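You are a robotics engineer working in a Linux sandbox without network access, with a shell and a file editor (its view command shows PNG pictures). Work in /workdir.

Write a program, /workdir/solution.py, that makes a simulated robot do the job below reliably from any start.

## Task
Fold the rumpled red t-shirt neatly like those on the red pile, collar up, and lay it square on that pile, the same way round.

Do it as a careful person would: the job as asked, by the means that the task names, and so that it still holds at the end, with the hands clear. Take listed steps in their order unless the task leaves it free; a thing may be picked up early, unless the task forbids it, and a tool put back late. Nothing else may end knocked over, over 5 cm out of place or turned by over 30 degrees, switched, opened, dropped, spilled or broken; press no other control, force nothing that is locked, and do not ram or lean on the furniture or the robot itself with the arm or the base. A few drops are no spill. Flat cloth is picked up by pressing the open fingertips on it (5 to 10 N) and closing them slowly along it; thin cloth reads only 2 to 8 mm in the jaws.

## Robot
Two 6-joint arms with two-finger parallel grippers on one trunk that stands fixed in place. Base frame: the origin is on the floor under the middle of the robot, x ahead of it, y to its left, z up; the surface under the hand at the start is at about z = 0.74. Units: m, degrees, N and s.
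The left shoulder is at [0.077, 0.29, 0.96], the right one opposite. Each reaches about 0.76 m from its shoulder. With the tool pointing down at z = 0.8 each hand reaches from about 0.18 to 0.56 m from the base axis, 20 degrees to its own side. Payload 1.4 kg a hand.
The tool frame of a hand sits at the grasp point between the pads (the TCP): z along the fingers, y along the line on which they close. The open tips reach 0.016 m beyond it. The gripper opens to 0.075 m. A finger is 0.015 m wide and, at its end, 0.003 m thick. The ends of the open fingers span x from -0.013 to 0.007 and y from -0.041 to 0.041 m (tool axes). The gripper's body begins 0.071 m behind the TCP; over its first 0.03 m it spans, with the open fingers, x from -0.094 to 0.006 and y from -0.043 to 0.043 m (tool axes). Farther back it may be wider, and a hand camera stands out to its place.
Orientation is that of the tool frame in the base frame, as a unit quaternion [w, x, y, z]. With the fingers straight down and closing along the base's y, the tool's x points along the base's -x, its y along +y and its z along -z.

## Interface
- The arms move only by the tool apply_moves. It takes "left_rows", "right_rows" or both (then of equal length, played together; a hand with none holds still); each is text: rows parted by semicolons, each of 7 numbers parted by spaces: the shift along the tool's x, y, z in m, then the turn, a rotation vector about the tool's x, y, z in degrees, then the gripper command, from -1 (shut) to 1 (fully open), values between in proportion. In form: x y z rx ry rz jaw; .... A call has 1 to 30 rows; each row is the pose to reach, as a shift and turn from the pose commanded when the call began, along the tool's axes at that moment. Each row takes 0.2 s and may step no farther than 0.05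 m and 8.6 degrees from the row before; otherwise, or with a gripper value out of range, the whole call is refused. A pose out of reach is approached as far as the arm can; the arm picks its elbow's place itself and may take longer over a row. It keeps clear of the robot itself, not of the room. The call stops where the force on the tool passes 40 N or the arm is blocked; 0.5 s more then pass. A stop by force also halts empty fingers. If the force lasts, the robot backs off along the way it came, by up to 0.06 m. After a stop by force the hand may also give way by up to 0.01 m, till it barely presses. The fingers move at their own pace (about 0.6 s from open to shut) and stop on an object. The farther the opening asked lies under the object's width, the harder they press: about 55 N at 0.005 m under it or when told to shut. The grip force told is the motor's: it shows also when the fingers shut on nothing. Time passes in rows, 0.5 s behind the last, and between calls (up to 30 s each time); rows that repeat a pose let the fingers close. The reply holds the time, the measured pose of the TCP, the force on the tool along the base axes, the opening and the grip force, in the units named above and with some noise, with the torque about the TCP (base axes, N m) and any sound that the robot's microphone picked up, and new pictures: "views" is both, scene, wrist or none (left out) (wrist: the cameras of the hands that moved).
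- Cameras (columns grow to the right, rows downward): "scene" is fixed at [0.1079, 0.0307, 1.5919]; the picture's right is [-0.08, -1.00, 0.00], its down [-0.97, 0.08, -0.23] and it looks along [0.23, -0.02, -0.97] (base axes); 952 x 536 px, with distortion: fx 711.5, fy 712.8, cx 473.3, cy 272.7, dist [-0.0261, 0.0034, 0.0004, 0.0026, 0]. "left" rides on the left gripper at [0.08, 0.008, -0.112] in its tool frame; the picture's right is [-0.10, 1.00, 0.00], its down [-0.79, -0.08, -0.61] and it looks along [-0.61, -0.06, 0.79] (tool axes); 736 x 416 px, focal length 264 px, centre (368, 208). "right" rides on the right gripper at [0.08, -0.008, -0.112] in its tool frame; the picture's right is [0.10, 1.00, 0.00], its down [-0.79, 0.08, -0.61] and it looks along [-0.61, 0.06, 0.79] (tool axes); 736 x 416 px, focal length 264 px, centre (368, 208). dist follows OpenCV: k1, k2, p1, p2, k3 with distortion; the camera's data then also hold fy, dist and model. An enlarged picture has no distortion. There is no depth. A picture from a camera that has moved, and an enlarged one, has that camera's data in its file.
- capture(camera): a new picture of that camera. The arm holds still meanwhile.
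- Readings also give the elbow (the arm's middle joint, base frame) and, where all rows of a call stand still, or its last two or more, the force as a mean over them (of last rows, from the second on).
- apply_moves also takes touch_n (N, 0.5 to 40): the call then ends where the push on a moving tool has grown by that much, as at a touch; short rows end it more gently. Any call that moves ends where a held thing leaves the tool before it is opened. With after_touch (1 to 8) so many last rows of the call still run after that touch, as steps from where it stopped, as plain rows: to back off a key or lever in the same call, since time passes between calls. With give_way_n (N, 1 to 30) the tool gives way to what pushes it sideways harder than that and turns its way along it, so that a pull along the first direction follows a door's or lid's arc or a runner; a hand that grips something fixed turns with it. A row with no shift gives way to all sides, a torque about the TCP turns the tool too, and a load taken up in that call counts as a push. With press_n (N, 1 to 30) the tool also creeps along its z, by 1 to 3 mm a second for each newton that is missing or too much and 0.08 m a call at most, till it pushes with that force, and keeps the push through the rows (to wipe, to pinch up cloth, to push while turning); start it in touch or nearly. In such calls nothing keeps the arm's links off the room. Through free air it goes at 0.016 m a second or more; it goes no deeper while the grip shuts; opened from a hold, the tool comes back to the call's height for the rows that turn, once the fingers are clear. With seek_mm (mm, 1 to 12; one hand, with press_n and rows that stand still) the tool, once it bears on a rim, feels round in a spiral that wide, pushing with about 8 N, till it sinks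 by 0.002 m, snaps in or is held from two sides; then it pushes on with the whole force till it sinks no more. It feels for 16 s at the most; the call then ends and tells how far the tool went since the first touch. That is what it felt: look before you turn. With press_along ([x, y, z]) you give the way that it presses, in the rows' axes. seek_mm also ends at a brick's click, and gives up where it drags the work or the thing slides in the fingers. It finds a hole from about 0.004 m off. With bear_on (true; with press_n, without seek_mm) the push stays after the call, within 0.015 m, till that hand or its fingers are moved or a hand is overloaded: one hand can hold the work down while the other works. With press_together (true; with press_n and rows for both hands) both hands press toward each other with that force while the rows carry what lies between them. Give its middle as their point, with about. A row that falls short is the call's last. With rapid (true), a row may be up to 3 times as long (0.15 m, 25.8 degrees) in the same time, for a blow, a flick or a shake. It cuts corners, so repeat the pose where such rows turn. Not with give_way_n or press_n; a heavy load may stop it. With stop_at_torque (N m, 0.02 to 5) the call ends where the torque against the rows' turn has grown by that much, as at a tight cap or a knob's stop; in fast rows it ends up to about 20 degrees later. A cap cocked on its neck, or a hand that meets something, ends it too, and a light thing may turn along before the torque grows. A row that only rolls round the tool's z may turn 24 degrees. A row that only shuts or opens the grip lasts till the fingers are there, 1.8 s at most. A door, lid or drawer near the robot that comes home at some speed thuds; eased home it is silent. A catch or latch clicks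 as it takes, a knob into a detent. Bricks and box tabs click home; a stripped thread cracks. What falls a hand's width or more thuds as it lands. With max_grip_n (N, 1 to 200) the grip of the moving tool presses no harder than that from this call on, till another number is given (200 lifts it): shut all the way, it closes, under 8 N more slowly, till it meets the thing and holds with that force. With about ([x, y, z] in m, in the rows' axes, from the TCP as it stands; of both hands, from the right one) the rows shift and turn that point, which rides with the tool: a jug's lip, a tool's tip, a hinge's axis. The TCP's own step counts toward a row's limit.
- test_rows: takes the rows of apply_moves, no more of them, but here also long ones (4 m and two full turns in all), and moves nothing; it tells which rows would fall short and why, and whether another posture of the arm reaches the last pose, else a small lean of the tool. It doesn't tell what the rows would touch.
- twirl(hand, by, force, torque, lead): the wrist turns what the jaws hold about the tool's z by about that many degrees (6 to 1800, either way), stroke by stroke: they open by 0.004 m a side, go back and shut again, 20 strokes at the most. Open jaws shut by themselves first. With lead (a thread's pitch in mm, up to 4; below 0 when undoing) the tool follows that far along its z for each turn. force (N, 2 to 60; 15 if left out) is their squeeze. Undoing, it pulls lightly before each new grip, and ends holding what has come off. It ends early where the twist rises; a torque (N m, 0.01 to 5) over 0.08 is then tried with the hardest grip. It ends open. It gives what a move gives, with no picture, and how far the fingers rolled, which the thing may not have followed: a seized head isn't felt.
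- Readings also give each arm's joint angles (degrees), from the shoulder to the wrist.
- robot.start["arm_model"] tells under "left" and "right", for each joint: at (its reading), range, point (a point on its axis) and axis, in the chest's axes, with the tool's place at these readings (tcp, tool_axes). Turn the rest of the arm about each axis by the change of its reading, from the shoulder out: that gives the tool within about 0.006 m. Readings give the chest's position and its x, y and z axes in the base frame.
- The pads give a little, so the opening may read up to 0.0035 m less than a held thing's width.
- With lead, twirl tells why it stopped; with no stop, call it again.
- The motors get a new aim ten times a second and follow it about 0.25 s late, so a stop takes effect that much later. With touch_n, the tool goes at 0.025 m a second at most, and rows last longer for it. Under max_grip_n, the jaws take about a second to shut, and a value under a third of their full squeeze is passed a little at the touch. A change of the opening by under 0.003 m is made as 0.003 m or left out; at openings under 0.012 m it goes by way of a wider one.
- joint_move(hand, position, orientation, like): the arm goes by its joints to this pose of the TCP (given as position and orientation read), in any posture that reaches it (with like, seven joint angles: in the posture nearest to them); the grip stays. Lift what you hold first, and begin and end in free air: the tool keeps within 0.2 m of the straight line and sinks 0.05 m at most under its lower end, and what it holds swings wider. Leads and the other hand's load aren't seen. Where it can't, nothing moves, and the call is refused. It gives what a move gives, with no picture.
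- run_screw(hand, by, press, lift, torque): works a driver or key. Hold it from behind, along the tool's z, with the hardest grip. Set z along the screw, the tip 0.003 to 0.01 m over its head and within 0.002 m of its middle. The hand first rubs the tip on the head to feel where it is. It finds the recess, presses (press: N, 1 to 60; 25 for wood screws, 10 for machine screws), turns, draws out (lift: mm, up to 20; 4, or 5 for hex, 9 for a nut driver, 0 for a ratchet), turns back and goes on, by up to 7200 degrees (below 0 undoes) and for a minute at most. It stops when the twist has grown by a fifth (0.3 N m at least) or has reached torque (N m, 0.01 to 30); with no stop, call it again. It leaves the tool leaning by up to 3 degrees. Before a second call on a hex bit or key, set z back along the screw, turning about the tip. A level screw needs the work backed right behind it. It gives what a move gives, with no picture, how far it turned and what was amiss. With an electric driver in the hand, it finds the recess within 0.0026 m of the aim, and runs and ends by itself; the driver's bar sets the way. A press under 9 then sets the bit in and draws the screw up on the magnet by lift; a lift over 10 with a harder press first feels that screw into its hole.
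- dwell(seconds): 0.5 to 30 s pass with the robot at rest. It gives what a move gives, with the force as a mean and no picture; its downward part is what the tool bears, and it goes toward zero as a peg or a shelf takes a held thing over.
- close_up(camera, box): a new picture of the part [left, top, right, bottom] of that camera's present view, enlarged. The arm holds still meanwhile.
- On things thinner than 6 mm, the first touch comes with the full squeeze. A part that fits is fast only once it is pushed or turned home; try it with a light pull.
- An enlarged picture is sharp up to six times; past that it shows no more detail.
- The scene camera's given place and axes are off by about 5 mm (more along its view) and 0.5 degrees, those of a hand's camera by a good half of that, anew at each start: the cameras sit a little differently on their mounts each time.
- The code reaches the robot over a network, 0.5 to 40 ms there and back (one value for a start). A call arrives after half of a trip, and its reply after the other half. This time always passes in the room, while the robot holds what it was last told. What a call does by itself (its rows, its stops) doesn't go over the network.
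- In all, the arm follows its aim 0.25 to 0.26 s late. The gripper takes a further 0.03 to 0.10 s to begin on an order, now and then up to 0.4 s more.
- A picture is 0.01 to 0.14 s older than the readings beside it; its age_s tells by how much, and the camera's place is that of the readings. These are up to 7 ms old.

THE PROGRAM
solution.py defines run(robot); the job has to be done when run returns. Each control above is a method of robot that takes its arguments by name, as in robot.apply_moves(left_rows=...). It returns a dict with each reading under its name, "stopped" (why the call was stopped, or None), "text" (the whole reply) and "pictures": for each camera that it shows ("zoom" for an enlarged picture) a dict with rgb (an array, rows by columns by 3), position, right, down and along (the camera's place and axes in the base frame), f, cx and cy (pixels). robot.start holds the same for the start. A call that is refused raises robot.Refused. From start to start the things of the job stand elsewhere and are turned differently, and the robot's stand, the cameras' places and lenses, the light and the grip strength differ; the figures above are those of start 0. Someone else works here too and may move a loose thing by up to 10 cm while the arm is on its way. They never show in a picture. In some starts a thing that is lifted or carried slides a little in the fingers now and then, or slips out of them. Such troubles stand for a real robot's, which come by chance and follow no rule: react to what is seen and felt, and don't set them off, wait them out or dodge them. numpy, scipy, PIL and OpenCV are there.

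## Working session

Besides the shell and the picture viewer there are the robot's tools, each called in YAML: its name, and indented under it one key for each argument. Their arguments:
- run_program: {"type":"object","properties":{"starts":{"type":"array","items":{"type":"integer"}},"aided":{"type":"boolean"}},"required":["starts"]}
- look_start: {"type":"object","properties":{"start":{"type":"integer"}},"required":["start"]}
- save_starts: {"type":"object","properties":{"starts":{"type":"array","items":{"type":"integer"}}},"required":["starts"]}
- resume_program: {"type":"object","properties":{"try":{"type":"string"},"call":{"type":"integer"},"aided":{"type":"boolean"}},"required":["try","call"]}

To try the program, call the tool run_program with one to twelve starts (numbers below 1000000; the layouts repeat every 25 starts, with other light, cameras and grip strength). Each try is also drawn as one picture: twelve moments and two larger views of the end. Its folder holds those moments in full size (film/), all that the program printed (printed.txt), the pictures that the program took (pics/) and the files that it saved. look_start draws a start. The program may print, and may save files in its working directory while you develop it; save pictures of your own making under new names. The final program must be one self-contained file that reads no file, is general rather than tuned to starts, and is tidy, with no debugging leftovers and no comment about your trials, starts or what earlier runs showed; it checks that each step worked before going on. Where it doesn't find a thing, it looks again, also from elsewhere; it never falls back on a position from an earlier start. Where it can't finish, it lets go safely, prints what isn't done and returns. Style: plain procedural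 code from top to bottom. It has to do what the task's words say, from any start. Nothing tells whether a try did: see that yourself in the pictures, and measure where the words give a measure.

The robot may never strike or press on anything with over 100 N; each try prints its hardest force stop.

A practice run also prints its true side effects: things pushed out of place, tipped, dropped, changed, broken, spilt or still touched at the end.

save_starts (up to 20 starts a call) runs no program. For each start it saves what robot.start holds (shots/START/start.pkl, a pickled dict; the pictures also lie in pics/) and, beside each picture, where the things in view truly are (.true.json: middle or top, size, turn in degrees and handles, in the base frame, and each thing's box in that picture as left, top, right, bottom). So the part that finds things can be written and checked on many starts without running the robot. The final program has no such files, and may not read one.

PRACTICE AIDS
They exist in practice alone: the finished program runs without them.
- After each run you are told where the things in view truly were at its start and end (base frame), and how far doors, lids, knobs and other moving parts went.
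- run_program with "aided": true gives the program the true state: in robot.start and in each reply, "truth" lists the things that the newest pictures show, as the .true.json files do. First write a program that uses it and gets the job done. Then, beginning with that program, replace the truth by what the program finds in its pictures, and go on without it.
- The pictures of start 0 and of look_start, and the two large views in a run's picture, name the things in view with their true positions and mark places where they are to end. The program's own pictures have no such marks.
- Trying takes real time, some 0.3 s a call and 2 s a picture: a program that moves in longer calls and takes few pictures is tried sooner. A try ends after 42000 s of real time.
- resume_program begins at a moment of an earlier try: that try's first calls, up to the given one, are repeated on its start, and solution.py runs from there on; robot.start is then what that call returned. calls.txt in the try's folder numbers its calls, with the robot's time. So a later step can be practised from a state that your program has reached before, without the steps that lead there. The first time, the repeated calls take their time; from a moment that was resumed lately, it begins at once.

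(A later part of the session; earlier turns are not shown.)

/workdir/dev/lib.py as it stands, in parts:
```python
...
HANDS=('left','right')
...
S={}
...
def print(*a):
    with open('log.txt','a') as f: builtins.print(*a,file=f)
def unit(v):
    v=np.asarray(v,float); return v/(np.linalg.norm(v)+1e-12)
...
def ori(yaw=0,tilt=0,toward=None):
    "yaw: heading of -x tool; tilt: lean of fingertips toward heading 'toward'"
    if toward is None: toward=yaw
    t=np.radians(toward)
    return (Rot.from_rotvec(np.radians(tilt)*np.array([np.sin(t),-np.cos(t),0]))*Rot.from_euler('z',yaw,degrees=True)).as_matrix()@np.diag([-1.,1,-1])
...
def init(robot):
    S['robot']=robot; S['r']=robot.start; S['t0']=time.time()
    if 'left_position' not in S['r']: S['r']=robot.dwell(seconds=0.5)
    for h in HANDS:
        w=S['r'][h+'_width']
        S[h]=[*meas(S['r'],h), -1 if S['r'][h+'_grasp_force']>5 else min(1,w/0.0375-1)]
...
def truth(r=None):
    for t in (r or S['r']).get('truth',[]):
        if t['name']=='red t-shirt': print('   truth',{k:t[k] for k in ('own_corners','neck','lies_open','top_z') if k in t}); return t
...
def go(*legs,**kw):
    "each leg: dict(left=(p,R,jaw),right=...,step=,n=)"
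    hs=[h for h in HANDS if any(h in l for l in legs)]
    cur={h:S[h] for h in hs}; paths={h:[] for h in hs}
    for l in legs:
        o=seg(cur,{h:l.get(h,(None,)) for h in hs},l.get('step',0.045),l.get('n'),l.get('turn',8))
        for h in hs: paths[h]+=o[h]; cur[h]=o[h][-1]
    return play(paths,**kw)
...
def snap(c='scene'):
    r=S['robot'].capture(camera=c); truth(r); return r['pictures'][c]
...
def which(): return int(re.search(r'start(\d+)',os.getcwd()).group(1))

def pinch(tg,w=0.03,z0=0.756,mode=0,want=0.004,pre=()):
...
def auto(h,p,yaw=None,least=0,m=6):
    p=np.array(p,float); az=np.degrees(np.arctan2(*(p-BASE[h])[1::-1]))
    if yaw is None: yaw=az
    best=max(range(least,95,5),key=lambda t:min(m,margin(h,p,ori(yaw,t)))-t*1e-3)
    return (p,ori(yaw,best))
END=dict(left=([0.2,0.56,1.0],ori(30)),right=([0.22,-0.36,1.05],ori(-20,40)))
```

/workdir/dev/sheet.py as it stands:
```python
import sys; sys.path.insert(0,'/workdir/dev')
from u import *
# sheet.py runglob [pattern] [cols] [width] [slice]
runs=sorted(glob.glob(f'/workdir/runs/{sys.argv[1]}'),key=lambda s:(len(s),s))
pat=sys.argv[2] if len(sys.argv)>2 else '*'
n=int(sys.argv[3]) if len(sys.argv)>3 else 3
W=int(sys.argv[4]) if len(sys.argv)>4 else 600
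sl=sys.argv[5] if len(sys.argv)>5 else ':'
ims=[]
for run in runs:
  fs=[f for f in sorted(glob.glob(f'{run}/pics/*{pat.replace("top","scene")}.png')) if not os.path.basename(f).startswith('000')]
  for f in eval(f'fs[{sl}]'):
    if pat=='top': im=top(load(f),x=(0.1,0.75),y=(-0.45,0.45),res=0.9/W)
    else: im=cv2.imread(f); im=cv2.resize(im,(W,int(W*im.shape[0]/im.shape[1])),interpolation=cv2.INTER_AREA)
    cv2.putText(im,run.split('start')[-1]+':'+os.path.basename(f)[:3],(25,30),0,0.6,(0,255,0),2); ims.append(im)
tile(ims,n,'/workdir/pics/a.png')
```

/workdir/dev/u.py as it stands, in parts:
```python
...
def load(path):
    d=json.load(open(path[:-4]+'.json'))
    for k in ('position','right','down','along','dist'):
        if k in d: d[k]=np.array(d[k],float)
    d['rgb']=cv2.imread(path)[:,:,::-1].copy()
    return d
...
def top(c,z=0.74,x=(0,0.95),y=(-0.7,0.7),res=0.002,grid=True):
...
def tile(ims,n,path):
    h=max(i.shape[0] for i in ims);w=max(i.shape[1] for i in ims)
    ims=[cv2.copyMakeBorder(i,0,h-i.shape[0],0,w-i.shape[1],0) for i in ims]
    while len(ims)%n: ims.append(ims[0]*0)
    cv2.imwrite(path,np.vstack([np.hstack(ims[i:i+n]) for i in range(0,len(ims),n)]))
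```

run_program:
  starts: [0,25,50,75,100,125,150,175]
  aided: true

```text
start 0: the program ran to its end; ended at 18 s after 9 calls; force stops 0; side effects: none; picture: runs/008_start0/film.png
truly, at the start (base frame, m): red t-shirt middle [0.372, 0.009, 0.762], its own corners (two of the hem, then the upper outer ends) [[0.334, -0.031, 0.743], [0.374, 0.016, 0.742], [0.426, -0.036, 0.741], [0.289, 0.1, 0.741]], the middle of its top edge [0.402, 0.059, 0.742], 22% lying open; folded red t-shirt middle [0.333, -0.297, 0.771], turned -89.0 degrees; folded red t-shirt middle [0.344, -0.304, 0.75], turned -91.0 degrees
truly, at the end (base frame, m): red t-shirt middle [0.461, -0.109, 0.76], its own corners (two of the hem, then the upper outer ends) [[0.339, -0.1, 0.746], [0.387, -0.109, 0.757], [0.611, -0.159, 0.742], [0.468, -0.096, 0.741]], the middle of its top edge [0.502, -0.043, 0.745], 33% lying open; folded red t-shirt middle [0.333, -0.297, 0.771], turned -89.0 degrees; folded red t-shirt middle [0.344, -0.304, 0.75], turned -91.0 degrees

start 25: the program ran to its end; ended at 22 s after 9 calls; force stops 0; side effects: none; picture: runs/008_start25/film.png
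truly, at the start (base frame, m): red t-shirt middle [0.372, 0.009, 0.762], its own corners (two of the hem, then the upper outer ends) [[0.334, -0.031, 0.743], [0.374, 0.016, 0.742], [0.426, -0.036, 0.741], [0.289, 0.1, 0.741]], the middle of its top edge [0.402, 0.059, 0.742], 22% lying open; folded red t-shirt middle [0.333, -0.297, 0.771], turned -89.0 degrees; folded red t-shirt middle [0.344, -0.304, 0.75], turned -91.0 degrees
truly, at the end (base frame, m): red t-shirt middle [0.47, -0.087, 0.76], its own corners (two of the hem, then the upper outer ends) [[0.32, -0.06, 0.742], [0.375, -0.174, 0.742], [0.565, -0.143, 0.741], [0.505, -0.091, 0.741]], the middle of its top edge [0.541, -0.036, 0.748], 37% lying open; folded red t-shirt middle [0.333, -0.297, 0.771], turned -89.0 degrees; folded red t-shirt middle [0.344, -0.304, 0.75], turned -91.0 degrees

start 50: the program ran to its end; ended at 18 s after 9 calls; force stops 0; side effects: none; picture: runs/008_start50/film.png
truly, at the start (base frame, m): red t-shirt middle [0.372, 0.009, 0.762], its own corners (two of the hem, then the upper outer ends) [[0.334, -0.031, 0.743], [0.374, 0.016, 0.742], [0.426, -0.036, 0.741], [0.289, 0.1, 0.741]], the middle of its top edge [0.402, 0.059, 0.742], 22% lying open; folded red t-shirt middle [0.333, -0.297, 0.771], turned -89.0 degrees; folded red t-shirt middle [0.344, -0.304, 0.75], turned -91.0 degrees
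truly, at the end (base frame, m): red t-shirt middle [0.466, -0.118, 0.76], its own corners (two of the hem, then the upper outer ends) [[0.325, -0.156, 0.747], [0.379, -0.19, 0.742], [0.604, -0.178, 0.741], [0.47, -0.096, 0.741]], the middle of its top edge [0.511, -0.052, 0.745], 37% lying open; folded red t-shirt middle [0.333, -0.297, 0.771], turned -89.0 degrees; folded red t-shirt middle [0.344, -0.304, 0.75], turned -91.0 degrees; fuse pack middle [0.305, -0.547, 0.748], turned -95.0 degrees

start 75: the program ran to its end; ended at 22 s after 9 calls; force stops 0; side effects: none; picture: runs/008_start75/film.png
truly, at the start (base frame, m): red t-shirt middle [0.372, 0.009, 0.762], its own corners (two of the hem, then the upper outer ends) [[0.334, -0.031, 0.743], [0.374, 0.016, 0.742], [0.426, -0.036, 0.741], [0.289, 0.1, 0.741]], the middle of its top edge [0.402, 0.059, 0.742], 22% lying open; folded red t-shirt middle [0.333, -0.297, 0.771], turned -89.0 degrees; folded red t-shirt middle [0.344, -0.304, 0.75], turned -91.0 degrees
truly, at the end (base frame, m): red t-shirt middle [0.463, -0.114, 0.761], its own corners (two of the hem, then the upper outer ends) [[0.32, -0.181, 0.752], [0.382, -0.187, 0.749], [0.611, -0.174, 0.743], [0.444, -0.046, 0.741]], the middle of its top edge [0.493, -0.058, 0.742], 39% lying open; folded red t-shirt middle [0.333, -0.297, 0.771], turned -89.0 degrees; folded red t-shirt middle [0.344, -0.304, 0.75], turned -91.0 degrees; fuse pack middle [0.305, -0.547, 0.748], turned -95.0 degrees

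start 100: the program ran to its end; ended at 17 s after 9 calls; force stops 0; side effects: none; picture: runs/008_start100/film.png
truly, at the start (base frame, m): red t-shirt middle [0.372, 0.009, 0.762], its own corners (two of the hem, then the upper outer ends) [[0.334, -0.031, 0.743], [0.374, 0.016, 0.742], [0.426, -0.036, 0.741], [0.289, 0.1, 0.741]], the middle of its top edge [0.402, 0.059, 0.742], 22% lying open; folded red t-shirt middle [0.333, -0.297, 0.771], turned -89.0 degrees; folded red t-shirt middle [0.344, -0.304, 0.75], turned -91.0 degrees; balancer pack middle [0.385, -0.547, 0.749], turned -86.0 degrees; fuse pack middle [0.305, -0.547, 0.748], turned -95.0 degrees; bolt pack middle [0.23, -0.547, 0.748], turned -83.0 degrees
truly, at the end (base frame, m): red t-shirt middle [0.459, -0.123, 0.761], its own corners (two of the hem, then the upper outer ends) [[0.333, -0.181, 0.742], [0.377, -0.182, 0.744], [0.601, -0.154, 0.742], [0.469, -0.159, 0.741]], the middle of its top edge [0.495, -0.078, 0.742], 33% lying open; folded red t-shirt middle [0.333, -0.297, 0.771], turned -89.0 degrees; folded red t-shirt middle [0.344, -0.304, 0.75], turned -91.0 degrees; bolt pack middle [0.23, -0.547, 0.748], turned -83.0 degrees; fuse pack middle [0.305, -0.547, 0.748], turned -95.0 degrees

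start 125: the program ran to its end; ended at 22 s after 9 calls; force stops 0; side effects: none; picture: runs/008_start125/film.png
truly, at the start (base frame, m): red t-shirt middle [0.372, 0.009, 0.762], its own corners (two of the hem, then the upper outer ends) [[0.334, -0.031, 0.743], [0.374, 0.016, 0.742], [0.426, -0.036, 0.741], [0.289, 0.1, 0.741]], the middle of its top edge [0.402, 0.059, 0.742], 22% lying open; folded red t-shirt middle [0.333, -0.297, 0.771], turned -89.0 degrees; folded red t-shirt middle [0.344, -0.304, 0.75], turned -91.0 degrees; balancer pack middle [0.385, -0.547, 0.749], turned -86.0 degrees; fuse pack middle [0.305, -0.547, 0.748], turned -95.0 degrees; bolt pack middle [0.23, -0.547, 0.748], turned -83.0 degrees
truly, at the end (base frame, m): red t-shirt middle [0.456, -0.131, 0.759], its own corners (two of the hem, then the upper outer ends) [[0.322, -0.114, 0.742], [0.358, -0.174, 0.747], [0.604, -0.196, 0.741], [0.462, -0.106, 0.741]], the middle of its top edge [0.502, -0.074, 0.745], 36% lying open; folded red t-shirt middle [0.333, -0.297, 0.771], turned -89.0 degrees; folded red t-shirt middle [0.344, -0.304, 0.75], turned -91.0 degrees; fuse pack middle [0.305, -0.547, 0.748], turned -95.0 degrees

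start 150: the program ran to its end; ended at 9 s after 5 calls; force stops 0; side effects: tee is still touched; picture: runs/008_start150/film.png
truly, at the start (base frame, m): red t-shirt middle [0.372, 0.009, 0.762], its own corners (two of the hem, then the upper outer ends) [[0.334, -0.031, 0.743], [0.374, 0.016, 0.742], [0.426, -0.036, 0.741], [0.289, 0.1, 0.741]], the middle of its top edge [0.402, 0.059, 0.742], 22% lying open; folded red t-shirt middle [0.333, -0.297, 0.771], turned -89.0 degrees; folded red t-shirt middle [0.344, -0.304, 0.75], turned -91.0 degrees
truly, at the end (base frame, m): red t-shirt middle [0.284, -0.238, 0.826], its own corners (two of the hem, then the upper outer ends) [[0.216, -0.371, 0.903], [0.217, -0.369, 0.874], [0.365, -0.204, 0.745], [0.176, -0.163, 0.742]], the middle of its top edge [0.329, -0.131, 0.742], 27% lying open; folded red t-shirt middle [0.333, -0.297, 0.771], turned -89.0 degrees; folded red t-shirt middle [0.344, -0.304, 0.75], turned -91.0 degrees; balancer pack middle [0.385, -0.547, 0.749], turned -86.0 degrees; flat card box inner wall middle [0.31, -0.657, 0.741], turned to -0.0 degrees (shut 90.0, open 0.0)
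truly, parts that move: flat card box inner wall turns from 90 (shut) to 0 (open) degrees: -0 at the start, -0 to -0 on the way, -0 at the end

start 175: the program ran to its end; ended at 14 s after 5 calls; force stops 0; side effects: tee is still touched; picture: runs/008_start175/film.png
truly, at the start (base frame, m): red t-shirt middle [0.372, 0.009, 0.762], its own corners (two of the hem, then the upper outer ends) [[0.334, -0.031, 0.743], [0.374, 0.016, 0.742], [0.426, -0.036, 0.741], [0.289, 0.1, 0.741]], the middle of its top edge [0.402, 0.059, 0.742], 22% lying open; folded red t-shirt middle [0.333, -0.297, 0.771], turned -89.0 degrees; folded red t-shirt middle [0.344, -0.304, 0.75], turned -91.0 degrees
truly, at the end (base frame, m): red t-shirt middle [0.319, -0.255, 0.829], its own corners (two of the hem, then the upper outer ends) [[0.241, -0.396, 0.905], [0.265, -0.38, 0.876], [0.455, -0.226, 0.752], [0.209, -0.164, 0.741]], the middle of its top edge [0.357, -0.149, 0.742], 31% lying open; folded red t-shirt middle [0.333, -0.297, 0.771], turned -89.0 degrees; folded red t-shirt middle [0.344, -0.304, 0.75], turned -91.0 degrees; bolt pack middle [0.23, -0.547, 0.748], turned -83.0 degrees; fuse pack middle [0.305, -0.547, 0.748], turned -95.0 degrees; balancer pack middle [0.385, -0.547, 0.749], turned -86.0 degrees; flat card box inner wall middle [0.31, -0.657, 0.741], turned to -0.0 degrees (shut 90.0, open 0.0)
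truly, parts that move: flat card box inner wall turns from 90 (shut) to 0 (open) degrees: -0 at the start, -0 to -0 on the way, -0 at the end
```

```bash
cd /workdir; cut -c1-230 runs/008_start0/log.txt runs/008_start125/log.txt; python3 dev/sheet.py '008_*' top 4 480 -1:
```

```text
[36] t=3.2  | l [0.25 0.3  0.95] e=[0. 0. 0.] 0.3 F=[0.9, 0.2, -0.2] w=0.075 | r [ 0.296 -0.048  0.762] e=[-2. -2.  6.] 0.3 F=[-3.9, -2.2, 24.6] w=0.0296  
[81] t=4.1  | l [0.25 0.3  0.95] e=[0. 0. 1.] 0.3 F=[1.3, -0.1, 0.2] w=0.075 | r [ 0.293 -0.046  0.763] e=[-4.  0.  3.] 1.1 F=[-2.2, -1.1, 10.4] w=0.0025  
[229] t=7.0  | l [0.284 0.084 0.758] e=[2. 1. 2.] 0.3 F=[-2.3, 1.2, 11.3] w=0.03 | r [ 0.301 -0.132  0.861] e=[ 1. -2.  1.] 0.3 F=[0.6, -0.9, -0.6] w=0.0025  
[279] t=8.1  | l [0.283 0.078 0.758] e=[-0. -5.  2.] 1.7 F=[0.9, -1.8, 6.1] w=0.0 | r [ 0.301 -0.132  0.861] e=[ 1. -2.  1.] 0.3 F=[1.5, 1.2, -1.2] w=0.0025  
[428] t=12.5  | l [0.54 0.25 1.22] e=[ 0. -0. -0.] 0.2 F=[-8.2, 0.5, -8.0] w=0.0 | r [ 0.539 -0.089  1.216] e=[-1.  1. -4.] 1.0 F=[3.8, 2.3, 2.5] w=0.0025  
   truth {'own_corners': [[0.537, -0.094, 1.091], [0.541, -0.1, 1.044], [0.633, -0.129, 0.82], [0.502, -0.098, 0.838]], 'neck': [0.553, -0.057, 0.79], 'lies_open': 0.14, 'top_z': 1.219}
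[554] t=16.2  | l [0.22  0.251 0.765] e=[ 0.  1. -5.] 0.3 F=[3.5, -0.6, -3.7] w=0.0 | r [ 0.221 -0.087  0.77 ] e=[1. 3. 0.] 0.4 F=[3.0, 3.2, -1.1] w=0.0025  
[592] t=17.6  | l [0.214 0.262 0.803] e=[  14. -298. -197.] 30.1 F=[-0.1, -0.2, -1.9] w=0.038 | r [ 0.211 -0.11   0.85 ] e=[  -9.  250. -200.] 52.7 F=[1.9, 2.1, -0.9] w=0.0374  
      ["left hand out of reach, approached as far as the arm can: row 3 (row 3: the arm would meet the robot's body; short by 0.046 m and 0.0 degrees)"]
   truth {'own_corners': [[0.339, -0.1, 0.746], [0.387, -0.109, 0.757], [0.611, -0.159, 0.742], [0.468, -0.096, 0.741]], 'neck': [0.502, -0.043, 0.745], 'lies_open': 0.33, 'top_z': 0.816}
[35] t=3.3  | l [0.248 0.3   0.949] e=[-2.  0. -1.] 0.3 F=[1.9, -0.3, 0.2] w=0.075 | r [ 0.296 -0.046  0.762] e=[-1. -0.  6.] 0.2 F=[-3.4, -3.8, 20.2] w=0.03  
[314] t=9.1  | l [0.248 0.3   0.949] e=[-2.  0. -1.] 0.3 F=[1.5, -0.4, 0.3] w=0.075 | r [ 0.295 -0.044  0.763] e=[-2.  2.  3.] 0.6 F=[-0.7, 0.5, 8.9] w=0.0027  
[440] t=12.0  | l [0.282 0.082 0.758] e=[-1. -1.  2.] 0.2 F=[0.3, -0.1, 12.7] w=0.0302 | r [ 0.299 -0.129  0.859] e=[-1.  1. -1.] 0.2 F=[1.8, 2.2, -0.4] w=0.0025  
[483] t=13.1  | l [0.282 0.077 0.759] e=[-1. -6.  1.] 1.6 F=[-1.3, -0.6, 6.4] w=0.0 | r [ 0.299 -0.129  0.859] e=[-1.  1. -1.] 0.2 F=[2.3, 0.7, -0.7] w=0.0025  
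[601] t=17.3  | l [0.539 0.274 1.22 ] e=[-1. -1.  0.] 0.3 F=[5.5, -0.9, 6.4] w=0.0 | r [ 0.539 -0.116  1.218] e=[-1. -1. -2.] 0.5 F=[-5.8, -1.7, -5.9] w=0.0025  
   truth {'own_corners': [[0.522, -0.109, 1.09], [0.524, -0.142, 1.048], [0.642, -0.154, 0.823], [0.493, -0.11, 0.84]], 'neck': [0.557, -0.077, 0.788], 'lies_open': 0.16, 'top_z': 1.217}
[681] t=21.1  | l [0.22  0.278 0.77 ] e=[1. 3. 0.] 0.3 F=[2.4, -0.8, -0.7] w=0.0 | r [ 0.22  -0.117  0.77 ] e=[ 0. -2.  0.] 0.3 F=[2.8, 1.3, -1.5] w=0.0025  
[700] t=22.3  | l [0.217 0.285 0.802] e=[  17. -275. -198.] 29.5 F=[1.7, -1.2, -2.4] w=0.0379 | r [ 0.215 -0.127  0.81 ] e=[  -5.  233. -241.] 52.7 F=[2.4, 2.7, -2.4] w=0.0375  
      ["left hand out of reach, approached as far as the arm can: row 2 (row 2: the arm would meet the robot's body; short by 0.009 m and 0.0 degrees)"]
   truth {'own_corners': [[0.322, -0.114, 0.742], [0.358, -0.174, 0.747], [0.604, -0.196, 0.741], [0.462, -0.106, 0.741]], 'neck': [0.502, -0.074, 0.745], 'lies_open': 0.36, 'top_z': 0.799}
```

View /workdir/pics/a.png

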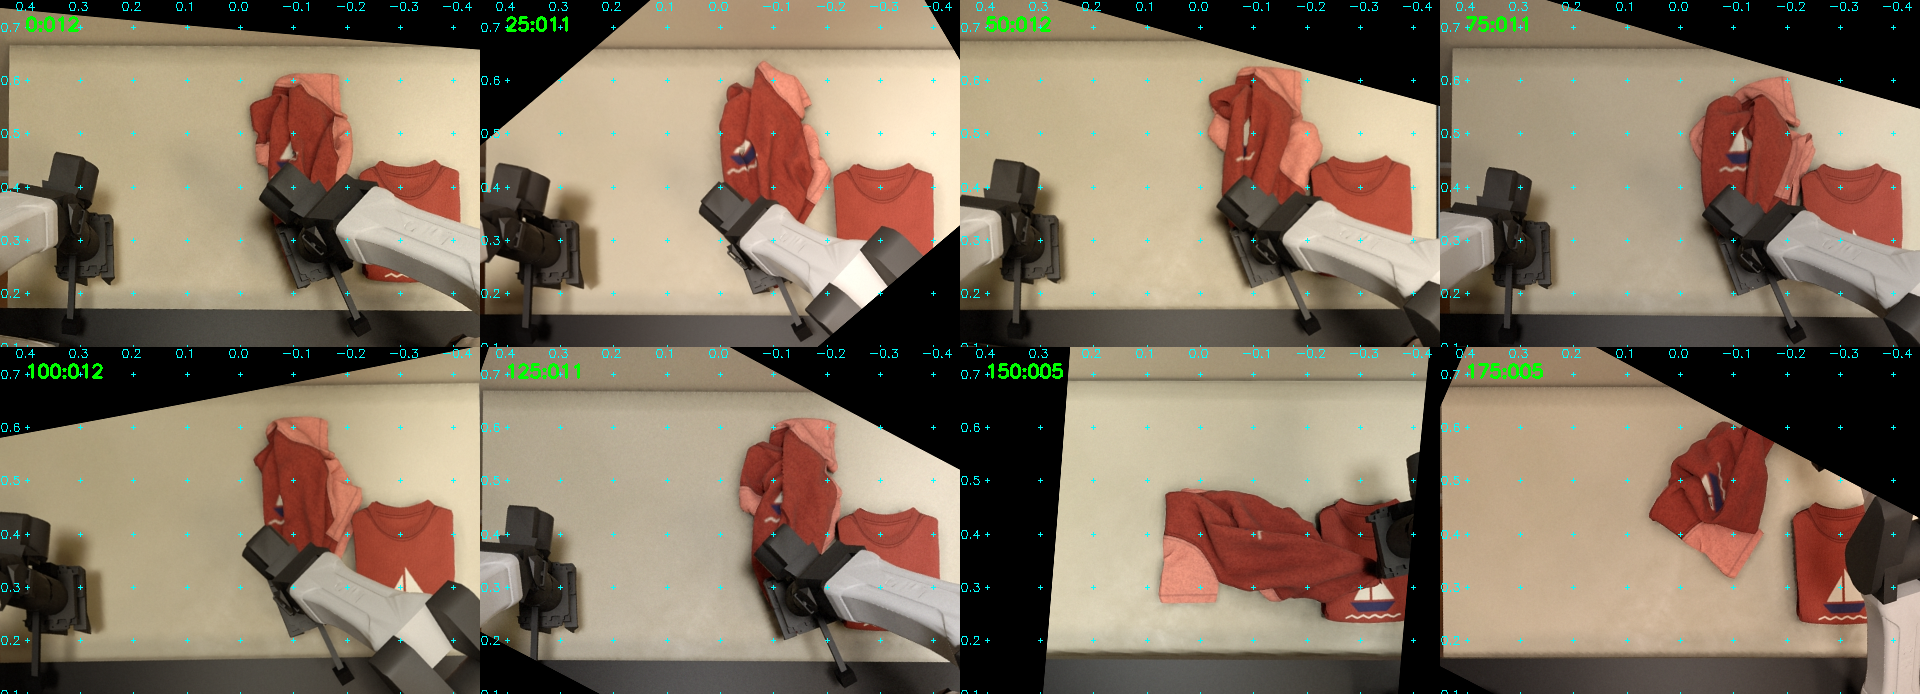

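```bash
cd /workdir; ls runs/008_start0/film; grep truth runs/008_start150/log.txt runs/008_start175/log.txt; python3 - <<'E'
import sys; sys.path.insert(0,'/workdir/dev')
from u import *
fs=sorted(glob.glob('runs/008_start0/film/*'))
ims=[cv2.resize(cv2.imread(f)[100:380,300:700],None,fx=1.6,fy=1.6) for f in fs[3:6]]
ims+=[top(load(f'runs/008_start{s}/pics/005_scene.png'),x=(0.22,0.62),y=(-0.35,0.15),res=0.0008) for s in (150,175)]
tile(ims,3,'pics/a.png')
E
```

```text
00_0s.png
01_0s.png
02_7s.png
03_7s.png
04_12s.png
05_12s.png
06_18s.png
07_18s.png
08_18s.png
09_18s.png
10_18s.png
11_18s.png
runs/008_start150/log.txt:   truth {'own_corners': [[0.279, -0.214, 0.742], [0.298, -0.158, 0.742], [0.425, -0.041, 0.741], [0.269, 0.082, 0.741]], 'neck': [0.397, 0.053, 0.746], 'lies_open': 0.38, 'top_z': 0.853}
runs/008_start175/log.txt:   truth {'own_corners': [[0.583, -0.168, 0.742], [0.505, -0.125, 0.742], [0.502, -0.027, 0.741], [0.313, -0.089, 0.741]], 'neck': [0.407, -0.001, 0.744], 'lies_open': 0.29, 'top_z': 0.858}
```

View /workdir/pics/a.png

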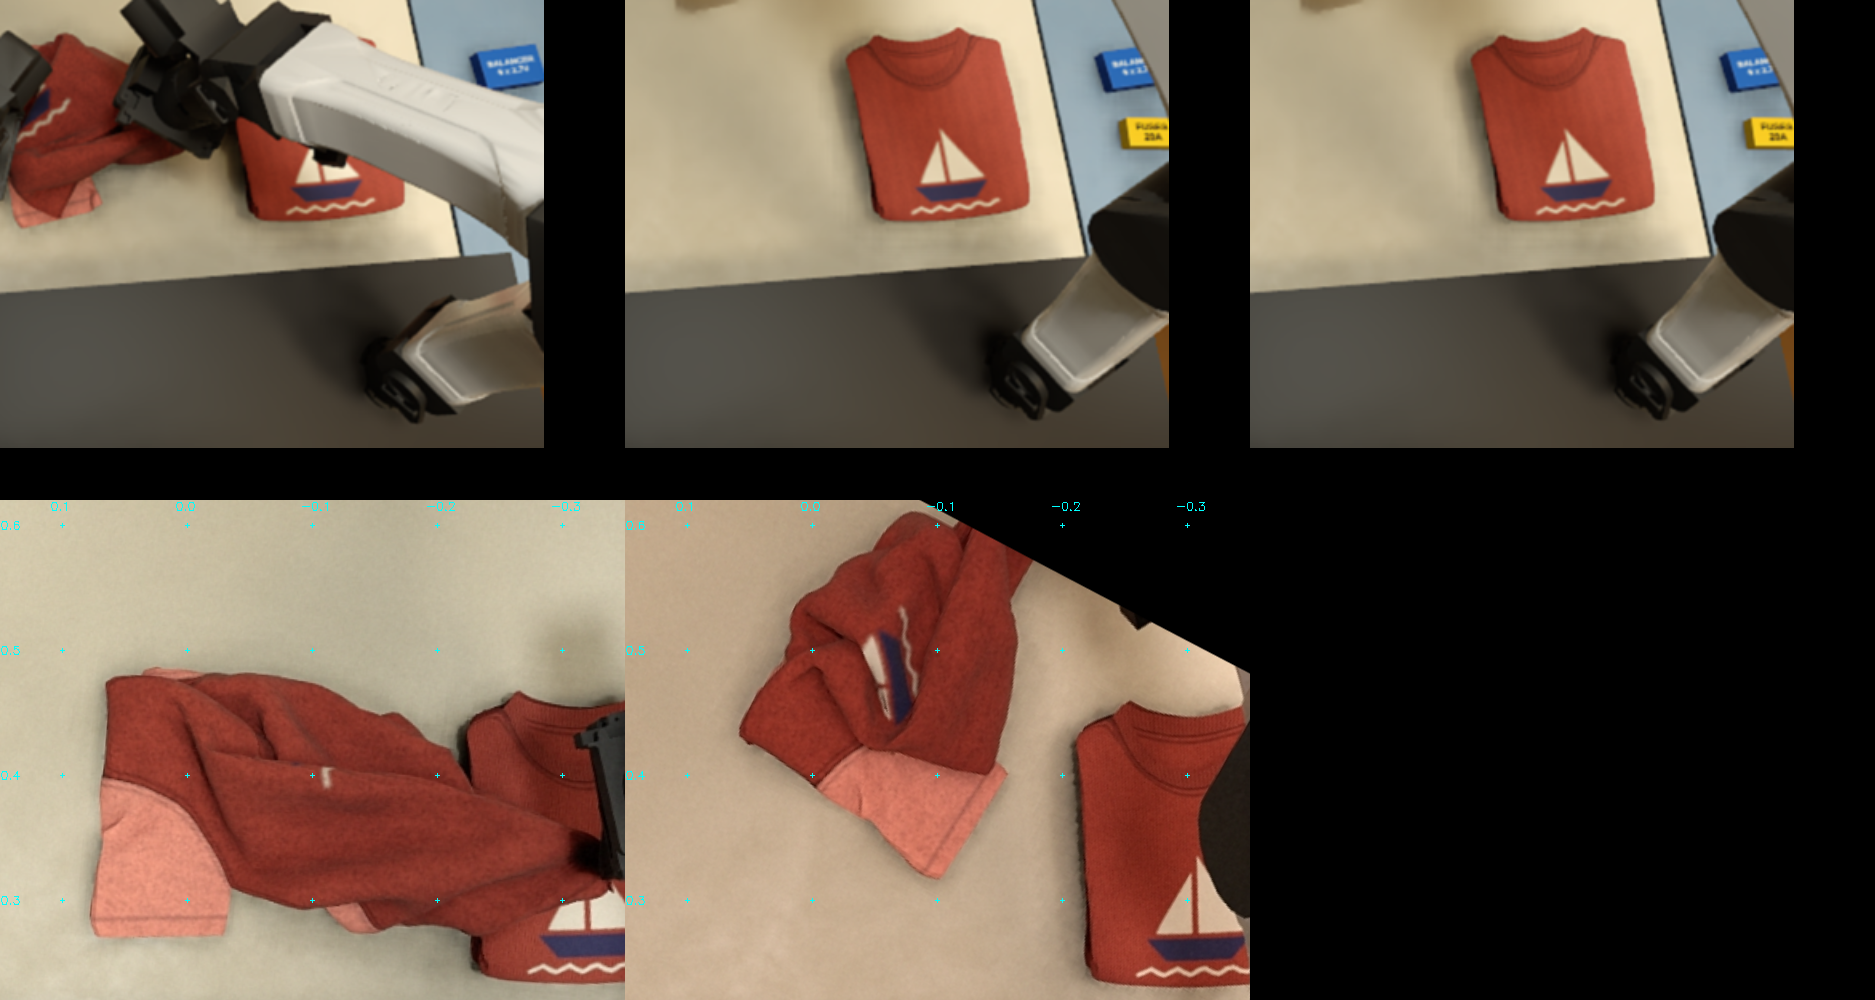

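```bash
cd /workdir; cat > solution.py <<'E'
import sys; sys.path.insert(0,'/workdir/dev')
from lib import *
from lib import print
def both(x,z,d,y=0.08,least=0,dx=0,dz=0,**k): return dict(left=auto('left',[x+dx,y+d/2,z+dz],0,least),right=auto('right',[x,y-d/2,z],15,least),**k)
def look(robot):
    r=robot.capture(camera='scene'); t=truth(r); return np.array(t['own_corners'])[:,:2],np.array(t['neck'])[:2]
def rel(): 
    go(dict(left=(S['left'][0]+[0,0,0.003],None,0),right=(S['right'][0]+[0,0,0.003],None,0)),{h:(S[h][0]+[0,0,0.08],) for h in HANDS},END)
def run(robot):
    init(robot); v=which()//25
    hem=(0.297,-0.046)
    pinch(dict(right=(hem,ori(55,0))),0.03,z0=0.759,pre=[dict(left=([0.27,0.3,0.9],ori(0)),right=([*hem,0.9],ori(55,0)))])
    go(dict(right=([*hem,0.86],)),dict(right=auto('right',[0.30,-0.25,0.86],15)))
    c,n=look(robot)
    cuff=c[3]+[0.025,-0.028]
    pinch(dict(left=(cuff,ori(0,0))),0.03,z0=0.757)
    d=[0.38,0.38,0.38,0.35][v]
    go(dict(left=([*cuff,0.86],)),both(0.42,1.1,0.33),both(0.5,1.2,0.33,dz=0.04))
    if v==0:
        for dd in (0.35,0.37,0.39,0.41,0.43):
            go(both(0.5,1.2,dd,dz=0.04)); snap('left')
    k=dict(dz=0.04)
    if v==2:
        go(both(0.30,1.2,d,**k),both(0.25,1.17,d,n=3,**k),both(0.30,1.03,d,**k),both(0.46,0.85,d,**k),both(0.58,0.77,d,dx=0.03))
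        rel(); look(robot); return
    go(both(0.58,1.17,d,n=4,**k),both(0.53,1.03,d,**k),both(0.39,0.85,d,**k),both(0.28,0.77,d,dx=-0.04))
    rel(); c,n=look(robot)
    a=unit(c[2]-c[1]); b=np.array([a[1],-a[0]])
    ang=np.radians(14); a,b=a*np.cos(ang)-b*np.sin(ang),b*np.cos(ang)+a*np.sin(ang)
    pr=c[1]+0.028*a-0.02*b
    pl=c[2]-0.005*a-0.035*b if v!=1 else c[1]+0.355*a-0.03*b
    print(pl,pr)
    pinch(dict(left=(pl,auto('left',[*pl,0.83],0)[1]),right=(pr,auto('right',[*pr,0.83],15)[1])),0.03,z0=0.757)
    d=0.38 if v!=1 else np.linalg.norm(pl-pr)
    k=dict(dz=0.04 if v!=1 else 0)
    go({h:(S[h][0]+[-0.01,0,0.05],) for h in HANDS},both(0.5,1.1,d-0.02),both(0.55,1.22,d,**k),both(0.58,1.17,d,n=4,**k),both(0.53,1.03,d,**k),both(0.39,0.85,d,**k),both(0.27,0.77,d,dx=-k['dz']))
    rel(); c,n=look(robot)
E
```

```text
(no output)
```

run_program:
  starts: [0,25,50,75]
  aided: true

```text
start 0: the program ran to its end; ended at 51 s after 27 calls; force stops 0; side effects: none; picture: runs/009_start0/film.png
truly, at the start (base frame, m): red t-shirt middle [0.372, 0.009, 0.762], its own corners (two of the hem, then the upper outer ends) [[0.334, -0.031, 0.743], [0.374, 0.016, 0.742], [0.426, -0.036, 0.741], [0.289, 0.1, 0.741]], the middle of its top edge [0.402, 0.059, 0.742], 22% lying open; folded red t-shirt middle [0.333, -0.297, 0.771], turned -89.0 degrees; folded red t-shirt middle [0.344, -0.304, 0.75], turned -91.0 degrees
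truly, at the end (base frame, m): red t-shirt middle [0.361, 0.09, 0.748], its own corners (two of the hem, then the upper outer ends) [[0.422, -0.13, 0.742], [0.295, -0.047, 0.748], [0.266, 0.256, 0.747], [0.504, 0.094, 0.741]], the middle of its top edge [0.423, 0.242, 0.744], 67% lying open; folded red t-shirt middle [0.333, -0.297, 0.771], turned -89.0 degrees; folded red t-shirt middle [0.344, -0.304, 0.75], turned -91.0 degrees; bolt pack middle [0.23, -0.547, 0.748], turned -83.0 degrees; fuse pack middle [0.305, -0.547, 0.748], turned -95.0 degrees; balancer pack middle [0.385, -0.547, 0.749], turned -86.0 degrees; flat card box inner wall middle [0.31, -0.657, 0.741], turned to -0.0 degrees (shut 90.0, open 0.0)
truly, parts that move: flat card box inner wall turns from 90 (shut) to 0 (open) degrees: -0 at the start, -0 to -0 on the way, -0 at the end

start 25: the program ran to its end; ended at 43 s after 20 calls; force stops 1, the hardest at 53 N; side effects: none; picture: runs/009_start25/film.png
truly, at the start (base frame, m): red t-shirt middle [0.372, 0.009, 0.762], its own corners (two of the hem, then the upper outer ends) [[0.334, -0.031, 0.743], [0.374, 0.016, 0.742], [0.426, -0.036, 0.741], [0.289, 0.1, 0.741]], the middle of its top edge [0.402, 0.059, 0.742], 22% lying open; folded red t-shirt middle [0.333, -0.297, 0.771], turned -89.0 degrees; folded red t-shirt middle [0.344, -0.304, 0.75], turned -91.0 degrees
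truly, at the end (base frame, m): red t-shirt middle [0.395, 0.113, 0.749], its own corners (two of the hem, then the upper outer ends) [[0.347, -0.035, 0.742], [0.435, -0.044, 0.742], [0.603, 0.063, 0.741], [0.215, 0.286, 0.741]], the middle of its top edge [0.464, 0.268, 0.742], 72% lying open; folded red t-shirt middle [0.333, -0.297, 0.771], turned -89.0 degrees; folded red t-shirt middle [0.344, -0.304, 0.75], turned -91.0 degrees; balancer pack middle [0.385, -0.547, 0.749], turned -86.0 degrees; flat card box inner wall middle [0.31, -0.657, 0.741], turned to -0.0 degrees (shut 90.0, open 0.0)
truly, parts that move: flat card box inner wall turns from 90 (shut) to 0 (open) degrees: -0 at the start, -0 to -0 on the way, -0 at the end

start 50: the program ran to its end; ended at 32 s after 10 calls; force stops 0; side effects: none; picture: runs/009_start50/film.png
truly, at the start (base frame, m): red t-shirt middle [0.372, 0.009, 0.762], its own corners (two of the hem, then the upper outer ends) [[0.334, -0.031, 0.743], [0.374, 0.016, 0.742], [0.426, -0.036, 0.741], [0.289, 0.1, 0.741]], the middle of its top edge [0.402, 0.059, 0.742], 22% lying open; folded red t-shirt middle [0.333, -0.297, 0.771], turned -89.0 degrees; folded red t-shirt middle [0.344, -0.304, 0.75], turned -91.0 degrees
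truly, at the end (base frame, m): red t-shirt middle [0.48, 0.097, 0.752], its own corners (two of the hem, then the upper outer ends) [[0.481, -0.044, 0.745], [0.468, -0.054, 0.744], [0.376, 0.06, 0.741], [0.556, 0.265, 0.753]], the middle of its top edge [0.418, 0.26, 0.748], 59% lying open; folded red t-shirt middle [0.333, -0.297, 0.771], turned -89.0 degrees; folded red t-shirt middle [0.344, -0.304, 0.75], turned -91.0 degrees; bolt pack middle [0.23, -0.547, 0.748], turned -83.0 degrees; fuse pack middle [0.305, -0.547, 0.748], turned -95.0 degrees; balancer pack middle [0.385, -0.547, 0.749], turned -86.0 degrees; flat card box inner wall middle [0.31, -0.657, 0.741], turned to -0.0 degrees (shut 90.0, open 0.0)
truly, parts that move: flat card box inner wall turns from 90 (shut) to 0 (open) degrees: -0 at the start, -0 to -0 on the way, -0 at the end

start 75: the program ran to its end; ended at 48 s after 18 calls; force stops 0; side effects: none; picture: runs/009_start75/film.png
truly, at the start (base frame, m): red t-shirt middle [0.372, 0.009, 0.762], its own corners (two of the hem, then the upper outer ends) [[0.334, -0.031, 0.743], [0.374, 0.016, 0.742], [0.426, -0.036, 0.741], [0.289, 0.1, 0.741]], the middle of its top edge [0.402, 0.059, 0.742], 22% lying open; folded red t-shirt middle [0.333, -0.297, 0.771], turned -89.0 degrees; folded red t-shirt middle [0.344, -0.304, 0.75], turned -91.0 degrees
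truly, at the end (base frame, m): red t-shirt middle [0.373, 0.135, 0.75], its own corners (two of the hem, then the upper outer ends) [[0.437, -0.106, 0.742], [0.214, 0.046, 0.748], [0.26, 0.247, 0.76], [0.559, 0.127, 0.741]], the middle of its top edge [0.416, 0.279, 0.742], 69% lying open; folded red t-shirt middle [0.333, -0.297, 0.771], turned -89.0 degrees; folded red t-shirt middle [0.344, -0.304, 0.75], turned -91.0 degrees; bolt pack middle [0.23, -0.547, 0.748], turned -83.0 degrees; fuse pack middle [0.305, -0.547, 0.748], turned -95.0 degrees; balancer pack middle [0.385, -0.547, 0.749], turned -86.0 degrees; flat card box inner wall middle [0.31, -0.657, 0.741], turned to -0.0 degrees (shut 90.0, open 0.0)
truly, parts that move: flat card box inner wall turns from 90 (shut) to 0 (open) degrees: -0 at the start, -0 to -0 on the way, -0 at the end
```

```bash
cd /workdir; cut -c1-230 runs/009_start0/log.txt; python3 dev/sheet.py '009_*' top 4 480 1:
```

```text
[22] t=3.0  | l [0.27  0.299 0.9  ] e=[ 0. -1. -0.] 0.3 F=[2.6, 0.1, 0.2] w=0.075 | r [ 0.295 -0.048  0.762] e=[-2. -2.  3.] 0.4 F=[-2.2, 0.1, 8.6] w=0.0296  
[247] t=8.7  | l [0.27  0.299 0.9  ] e=[ 0. -1. -0.] 0.3 F=[2.3, -0.1, 0.3] w=0.075 | r [ 0.294 -0.048  0.761] e=[-4. -2.  3.] 0.8 F=[-0.5, -1.0, 9.1] w=0.003  
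[312] t=11.0  | l [0.27  0.299 0.9  ] e=[ 0. -1. -0.] 0.3 F=[1.8, -0.1, -0.4] w=0.075 | r [ 0.297 -0.249  0.86 ] e=[-3.  1.  0.] 0.1 F=[3.4, 2.3, 0.3] w=0.0029  
   truth {'own_corners': [[0.296, -0.2, 0.76], [0.299, -0.168, 0.742], [0.425, -0.048, 0.741], [0.262, 0.07, 0.742]], 'neck': [0.393, 0.046, 0.747], 'lies_open': 0.37, 'top_z': 0.858}
[366] t=13.4  | l [0.285 0.04  0.76 ] e=[-2. -2.  3.] 0.3 F=[-0.6, 0.9, 9.8] w=0.0298 | r [ 0.297 -0.25   0.86 ] e=[-3.  0.  1.] 0.1 F=[0.5, -1.1, -1.6] w=0.0029  
[538] t=19.1  | l [0.285 0.04  0.76 ] e=[-2. -2.  3.] 0.8 F=[2.4, -1.6, 8.8] w=0.0034 | r [ 0.298 -0.25   0.861] e=[-3.  0.  1.] 0.1 F=[1.8, -0.1, -1.7] w=0.0029  
[625] t=22.8  | l [0.498 0.244 1.239] e=[-3. -1. -1.] 0.4 F=[-5.7, 0.4, -8.6] w=0.0032 | r [ 0.497 -0.083  1.196] e=[-3.  2. -4.] 0.6 F=[-5.7, -2.9, -6.9] w=0.0029  
[644] t=23.7  | l [0.498 0.253 1.239] e=[-2. -2. -1.] 0.5 F=[5.8, -1.8, 7.3] w=0.0032 | r [ 0.496 -0.092  1.196] e=[-4.  2. -4.] 0.7 F=[4.3, 3.1, 3.0] w=0.0029  
   truth {'own_corners': [[0.507, -0.046, 1.077], [0.504, -0.109, 1.054], [0.555, 0.08, 0.862], [0.507, 0.262, 1.197]], 'neck': [0.527, 0.254, 1.045], 'lies_open': 0.17, 'top_z': 1.247}
[660] t=24.5  | l [0.499 0.262 1.237] e=[-1. -3. -3.] 0.6 F=[2.3, -0.9, 3.1] w=0.0032 | r [ 0.497 -0.103  1.197] e=[-3.  2. -3.] 0.7 F=[7.5, 4.5, 6.8] w=0.0029  
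   truth {'own_corners': [[0.508, -0.042, 1.084], [0.502, -0.118, 1.055], [0.543, 0.073, 0.866], [0.507, 0.271, 1.195]], 'neck': [0.525, 0.254, 1.043], 'lies_open': 0.15, 'top_z': 1.246}
[676] t=25.2  | l [0.498 0.27  1.239] e=[-2. -5. -1.] 0.7 F=[2.5, -2.2, 3.4] w=0.0032 | r [ 0.498 -0.111  1.197] e=[-2.  4. -3.] 0.7 F=[4.3, 3.7, 4.4] w=0.0029  
   truth {'own_corners': [[0.512, -0.039, 1.09], [0.506, -0.125, 1.055], [0.545, 0.071, 0.875], [0.507, 0.278, 1.197]], 'neck': [0.533, 0.256, 1.045], 'lies_open': 0.15, 'top_z': 1.247}
[691] t=26.0  | l [0.498 0.278 1.239] e=[-2. -7. -1.] 1.6 F=[-3.4, -2.7, -4.8] w=0.0032 | r [ 0.499 -0.119  1.198] e=[-1.  6. -2.] 1.4 F=[-0.8, 2.0, -2.7] w=0.003  
   truth {'own_corners': [[0.516, -0.039, 1.096], [0.518, -0.133, 1.055], [0.542, 0.063, 0.885], [0.507, 0.285, 1.197]], 'neck': [0.531, 0.254, 1.046], 'lies_open': 0.15, 'top_z': 1.247}
[708] t=26.7  | l [0.499 0.285 1.239] e=[ -1. -10.  -1.] 2.6 F=[5.1, -3.7, 5.6] w=0.0034 | r [ 0.5   -0.126  1.202] e=[0. 9. 2.] 2.3 F=[-6.6, 1.9, -6.8] w=0.003  
   truth {'own_corners': [[0.516, -0.039, 1.103], [0.517, -0.137, 1.056], [0.549, 0.051, 0.896], [0.508, 0.29, 1.197]], 'neck': [0.529, 0.247, 1.048], 'lies_open': 0.16, 'top_z': 1.247}
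[790] t=31.1  | l [0.243 0.266 0.771] e=[ 3. -4.  1.] 0.6 F=[0.1, -0.7, 1.8] w=0.0032 | r [ 0.282 -0.106  0.772] e=[2. 4. 2.] 0.8 F=[2.1, 1.1, 1.4] w=0.0029  
[808] t=33.8  | l [0.199 0.56  1.003] e=[-1. -0.  3.] 0.1 F=[-2.6, -4.1, -2.2] w=0.0372 | r [ 0.218 -0.363  1.052] e=[-2. -3.  2.] 0.3 F=[0.5, 0.3, -4.2] w=0.0378  
   truth {'own_corners': [[0.354, -0.048, 0.741], [0.413, -0.141, 0.742], [0.6, 0.069, 0.741], [0.204, 0.269, 0.741]], 'neck': [0.461, 0.26, 0.742], 'lies_open': 0.81, 'top_z': 0.771}
[0.56668377 0.08083338] [ 0.40829837 -0.10691342]
[833] t=38.2  | l [0.568 0.079 0.762] e=[ 1. -2.  5.] 1.1 F=[2.8, -2.2, 9.2] w=0.0283 | r [ 0.408 -0.107  0.76 ] e=[-0. -0.  3.] 0.7 F=[-3.5, -2.1, 3.4] w=0.0289  
[847] t=39.0  | l [0.568 0.079 0.762] e=[ 2. -2.  5.] 0.8 F=[-9.0, 4.7, 8.6] w=0.0283 | r [ 0.408 -0.107  0.759] e=[-0. -0.  6.] 0.3 F=[5.2, 3.4, 6.1] w=0.0289  
[867] t=39.9  | l [0.572 0.078 0.763] e=[ 5. -3.  7.] 1.5 F=[7.0, -4.0, 5.5] w=0.0029 | r [ 0.408 -0.11   0.759] e=[-0. -3.  7.] 0.7 F=[3.4, 1.9, 10.0] w=0.004  
[1004] t=47.0  | l [0.368 0.246 0.867] e=[ 10. -24.   1.] 7.8 F=[3.0, -9.8, -2.4] w=0.0025 | r [ 0.374 -0.073  0.835] e=[ 8. 37.  1.] 9.0 F=[-2.2, 8.6, 1.7] w=0.0032  
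[1035] t=48.3  | l [0.247 0.241 0.772] e=[ 17. -29.   2.] 9.7 F=[2.0, -11.7, 1.0] w=0.0025 | r [ 0.28  -0.074  0.771] e=[10. 36.  1.] 9.6 F=[1.1, 12.8, -0.2] w=0.0032  
[1059] t=51.0  | l [0.2   0.56  1.001] e=[-0. -0.  1.] 0.3 F=[-3.4, -5.0, -3.6] w=0.0374 | r [ 0.221 -0.361  1.05 ] e=[ 1. -1. -0.] 0.3 F=[0.8, 1.7, -3.9] w=0.0372  
   truth {'own_corners': [[0.422, -0.13, 0.742], [0.295, -0.047, 0.748], [0.266, 0.256, 0.747], [0.504, 0.094, 0.741]], 'neck': [0.423, 0.242, 0.744], 'lies_open': 0.67, 'top_z': 0.783}
```

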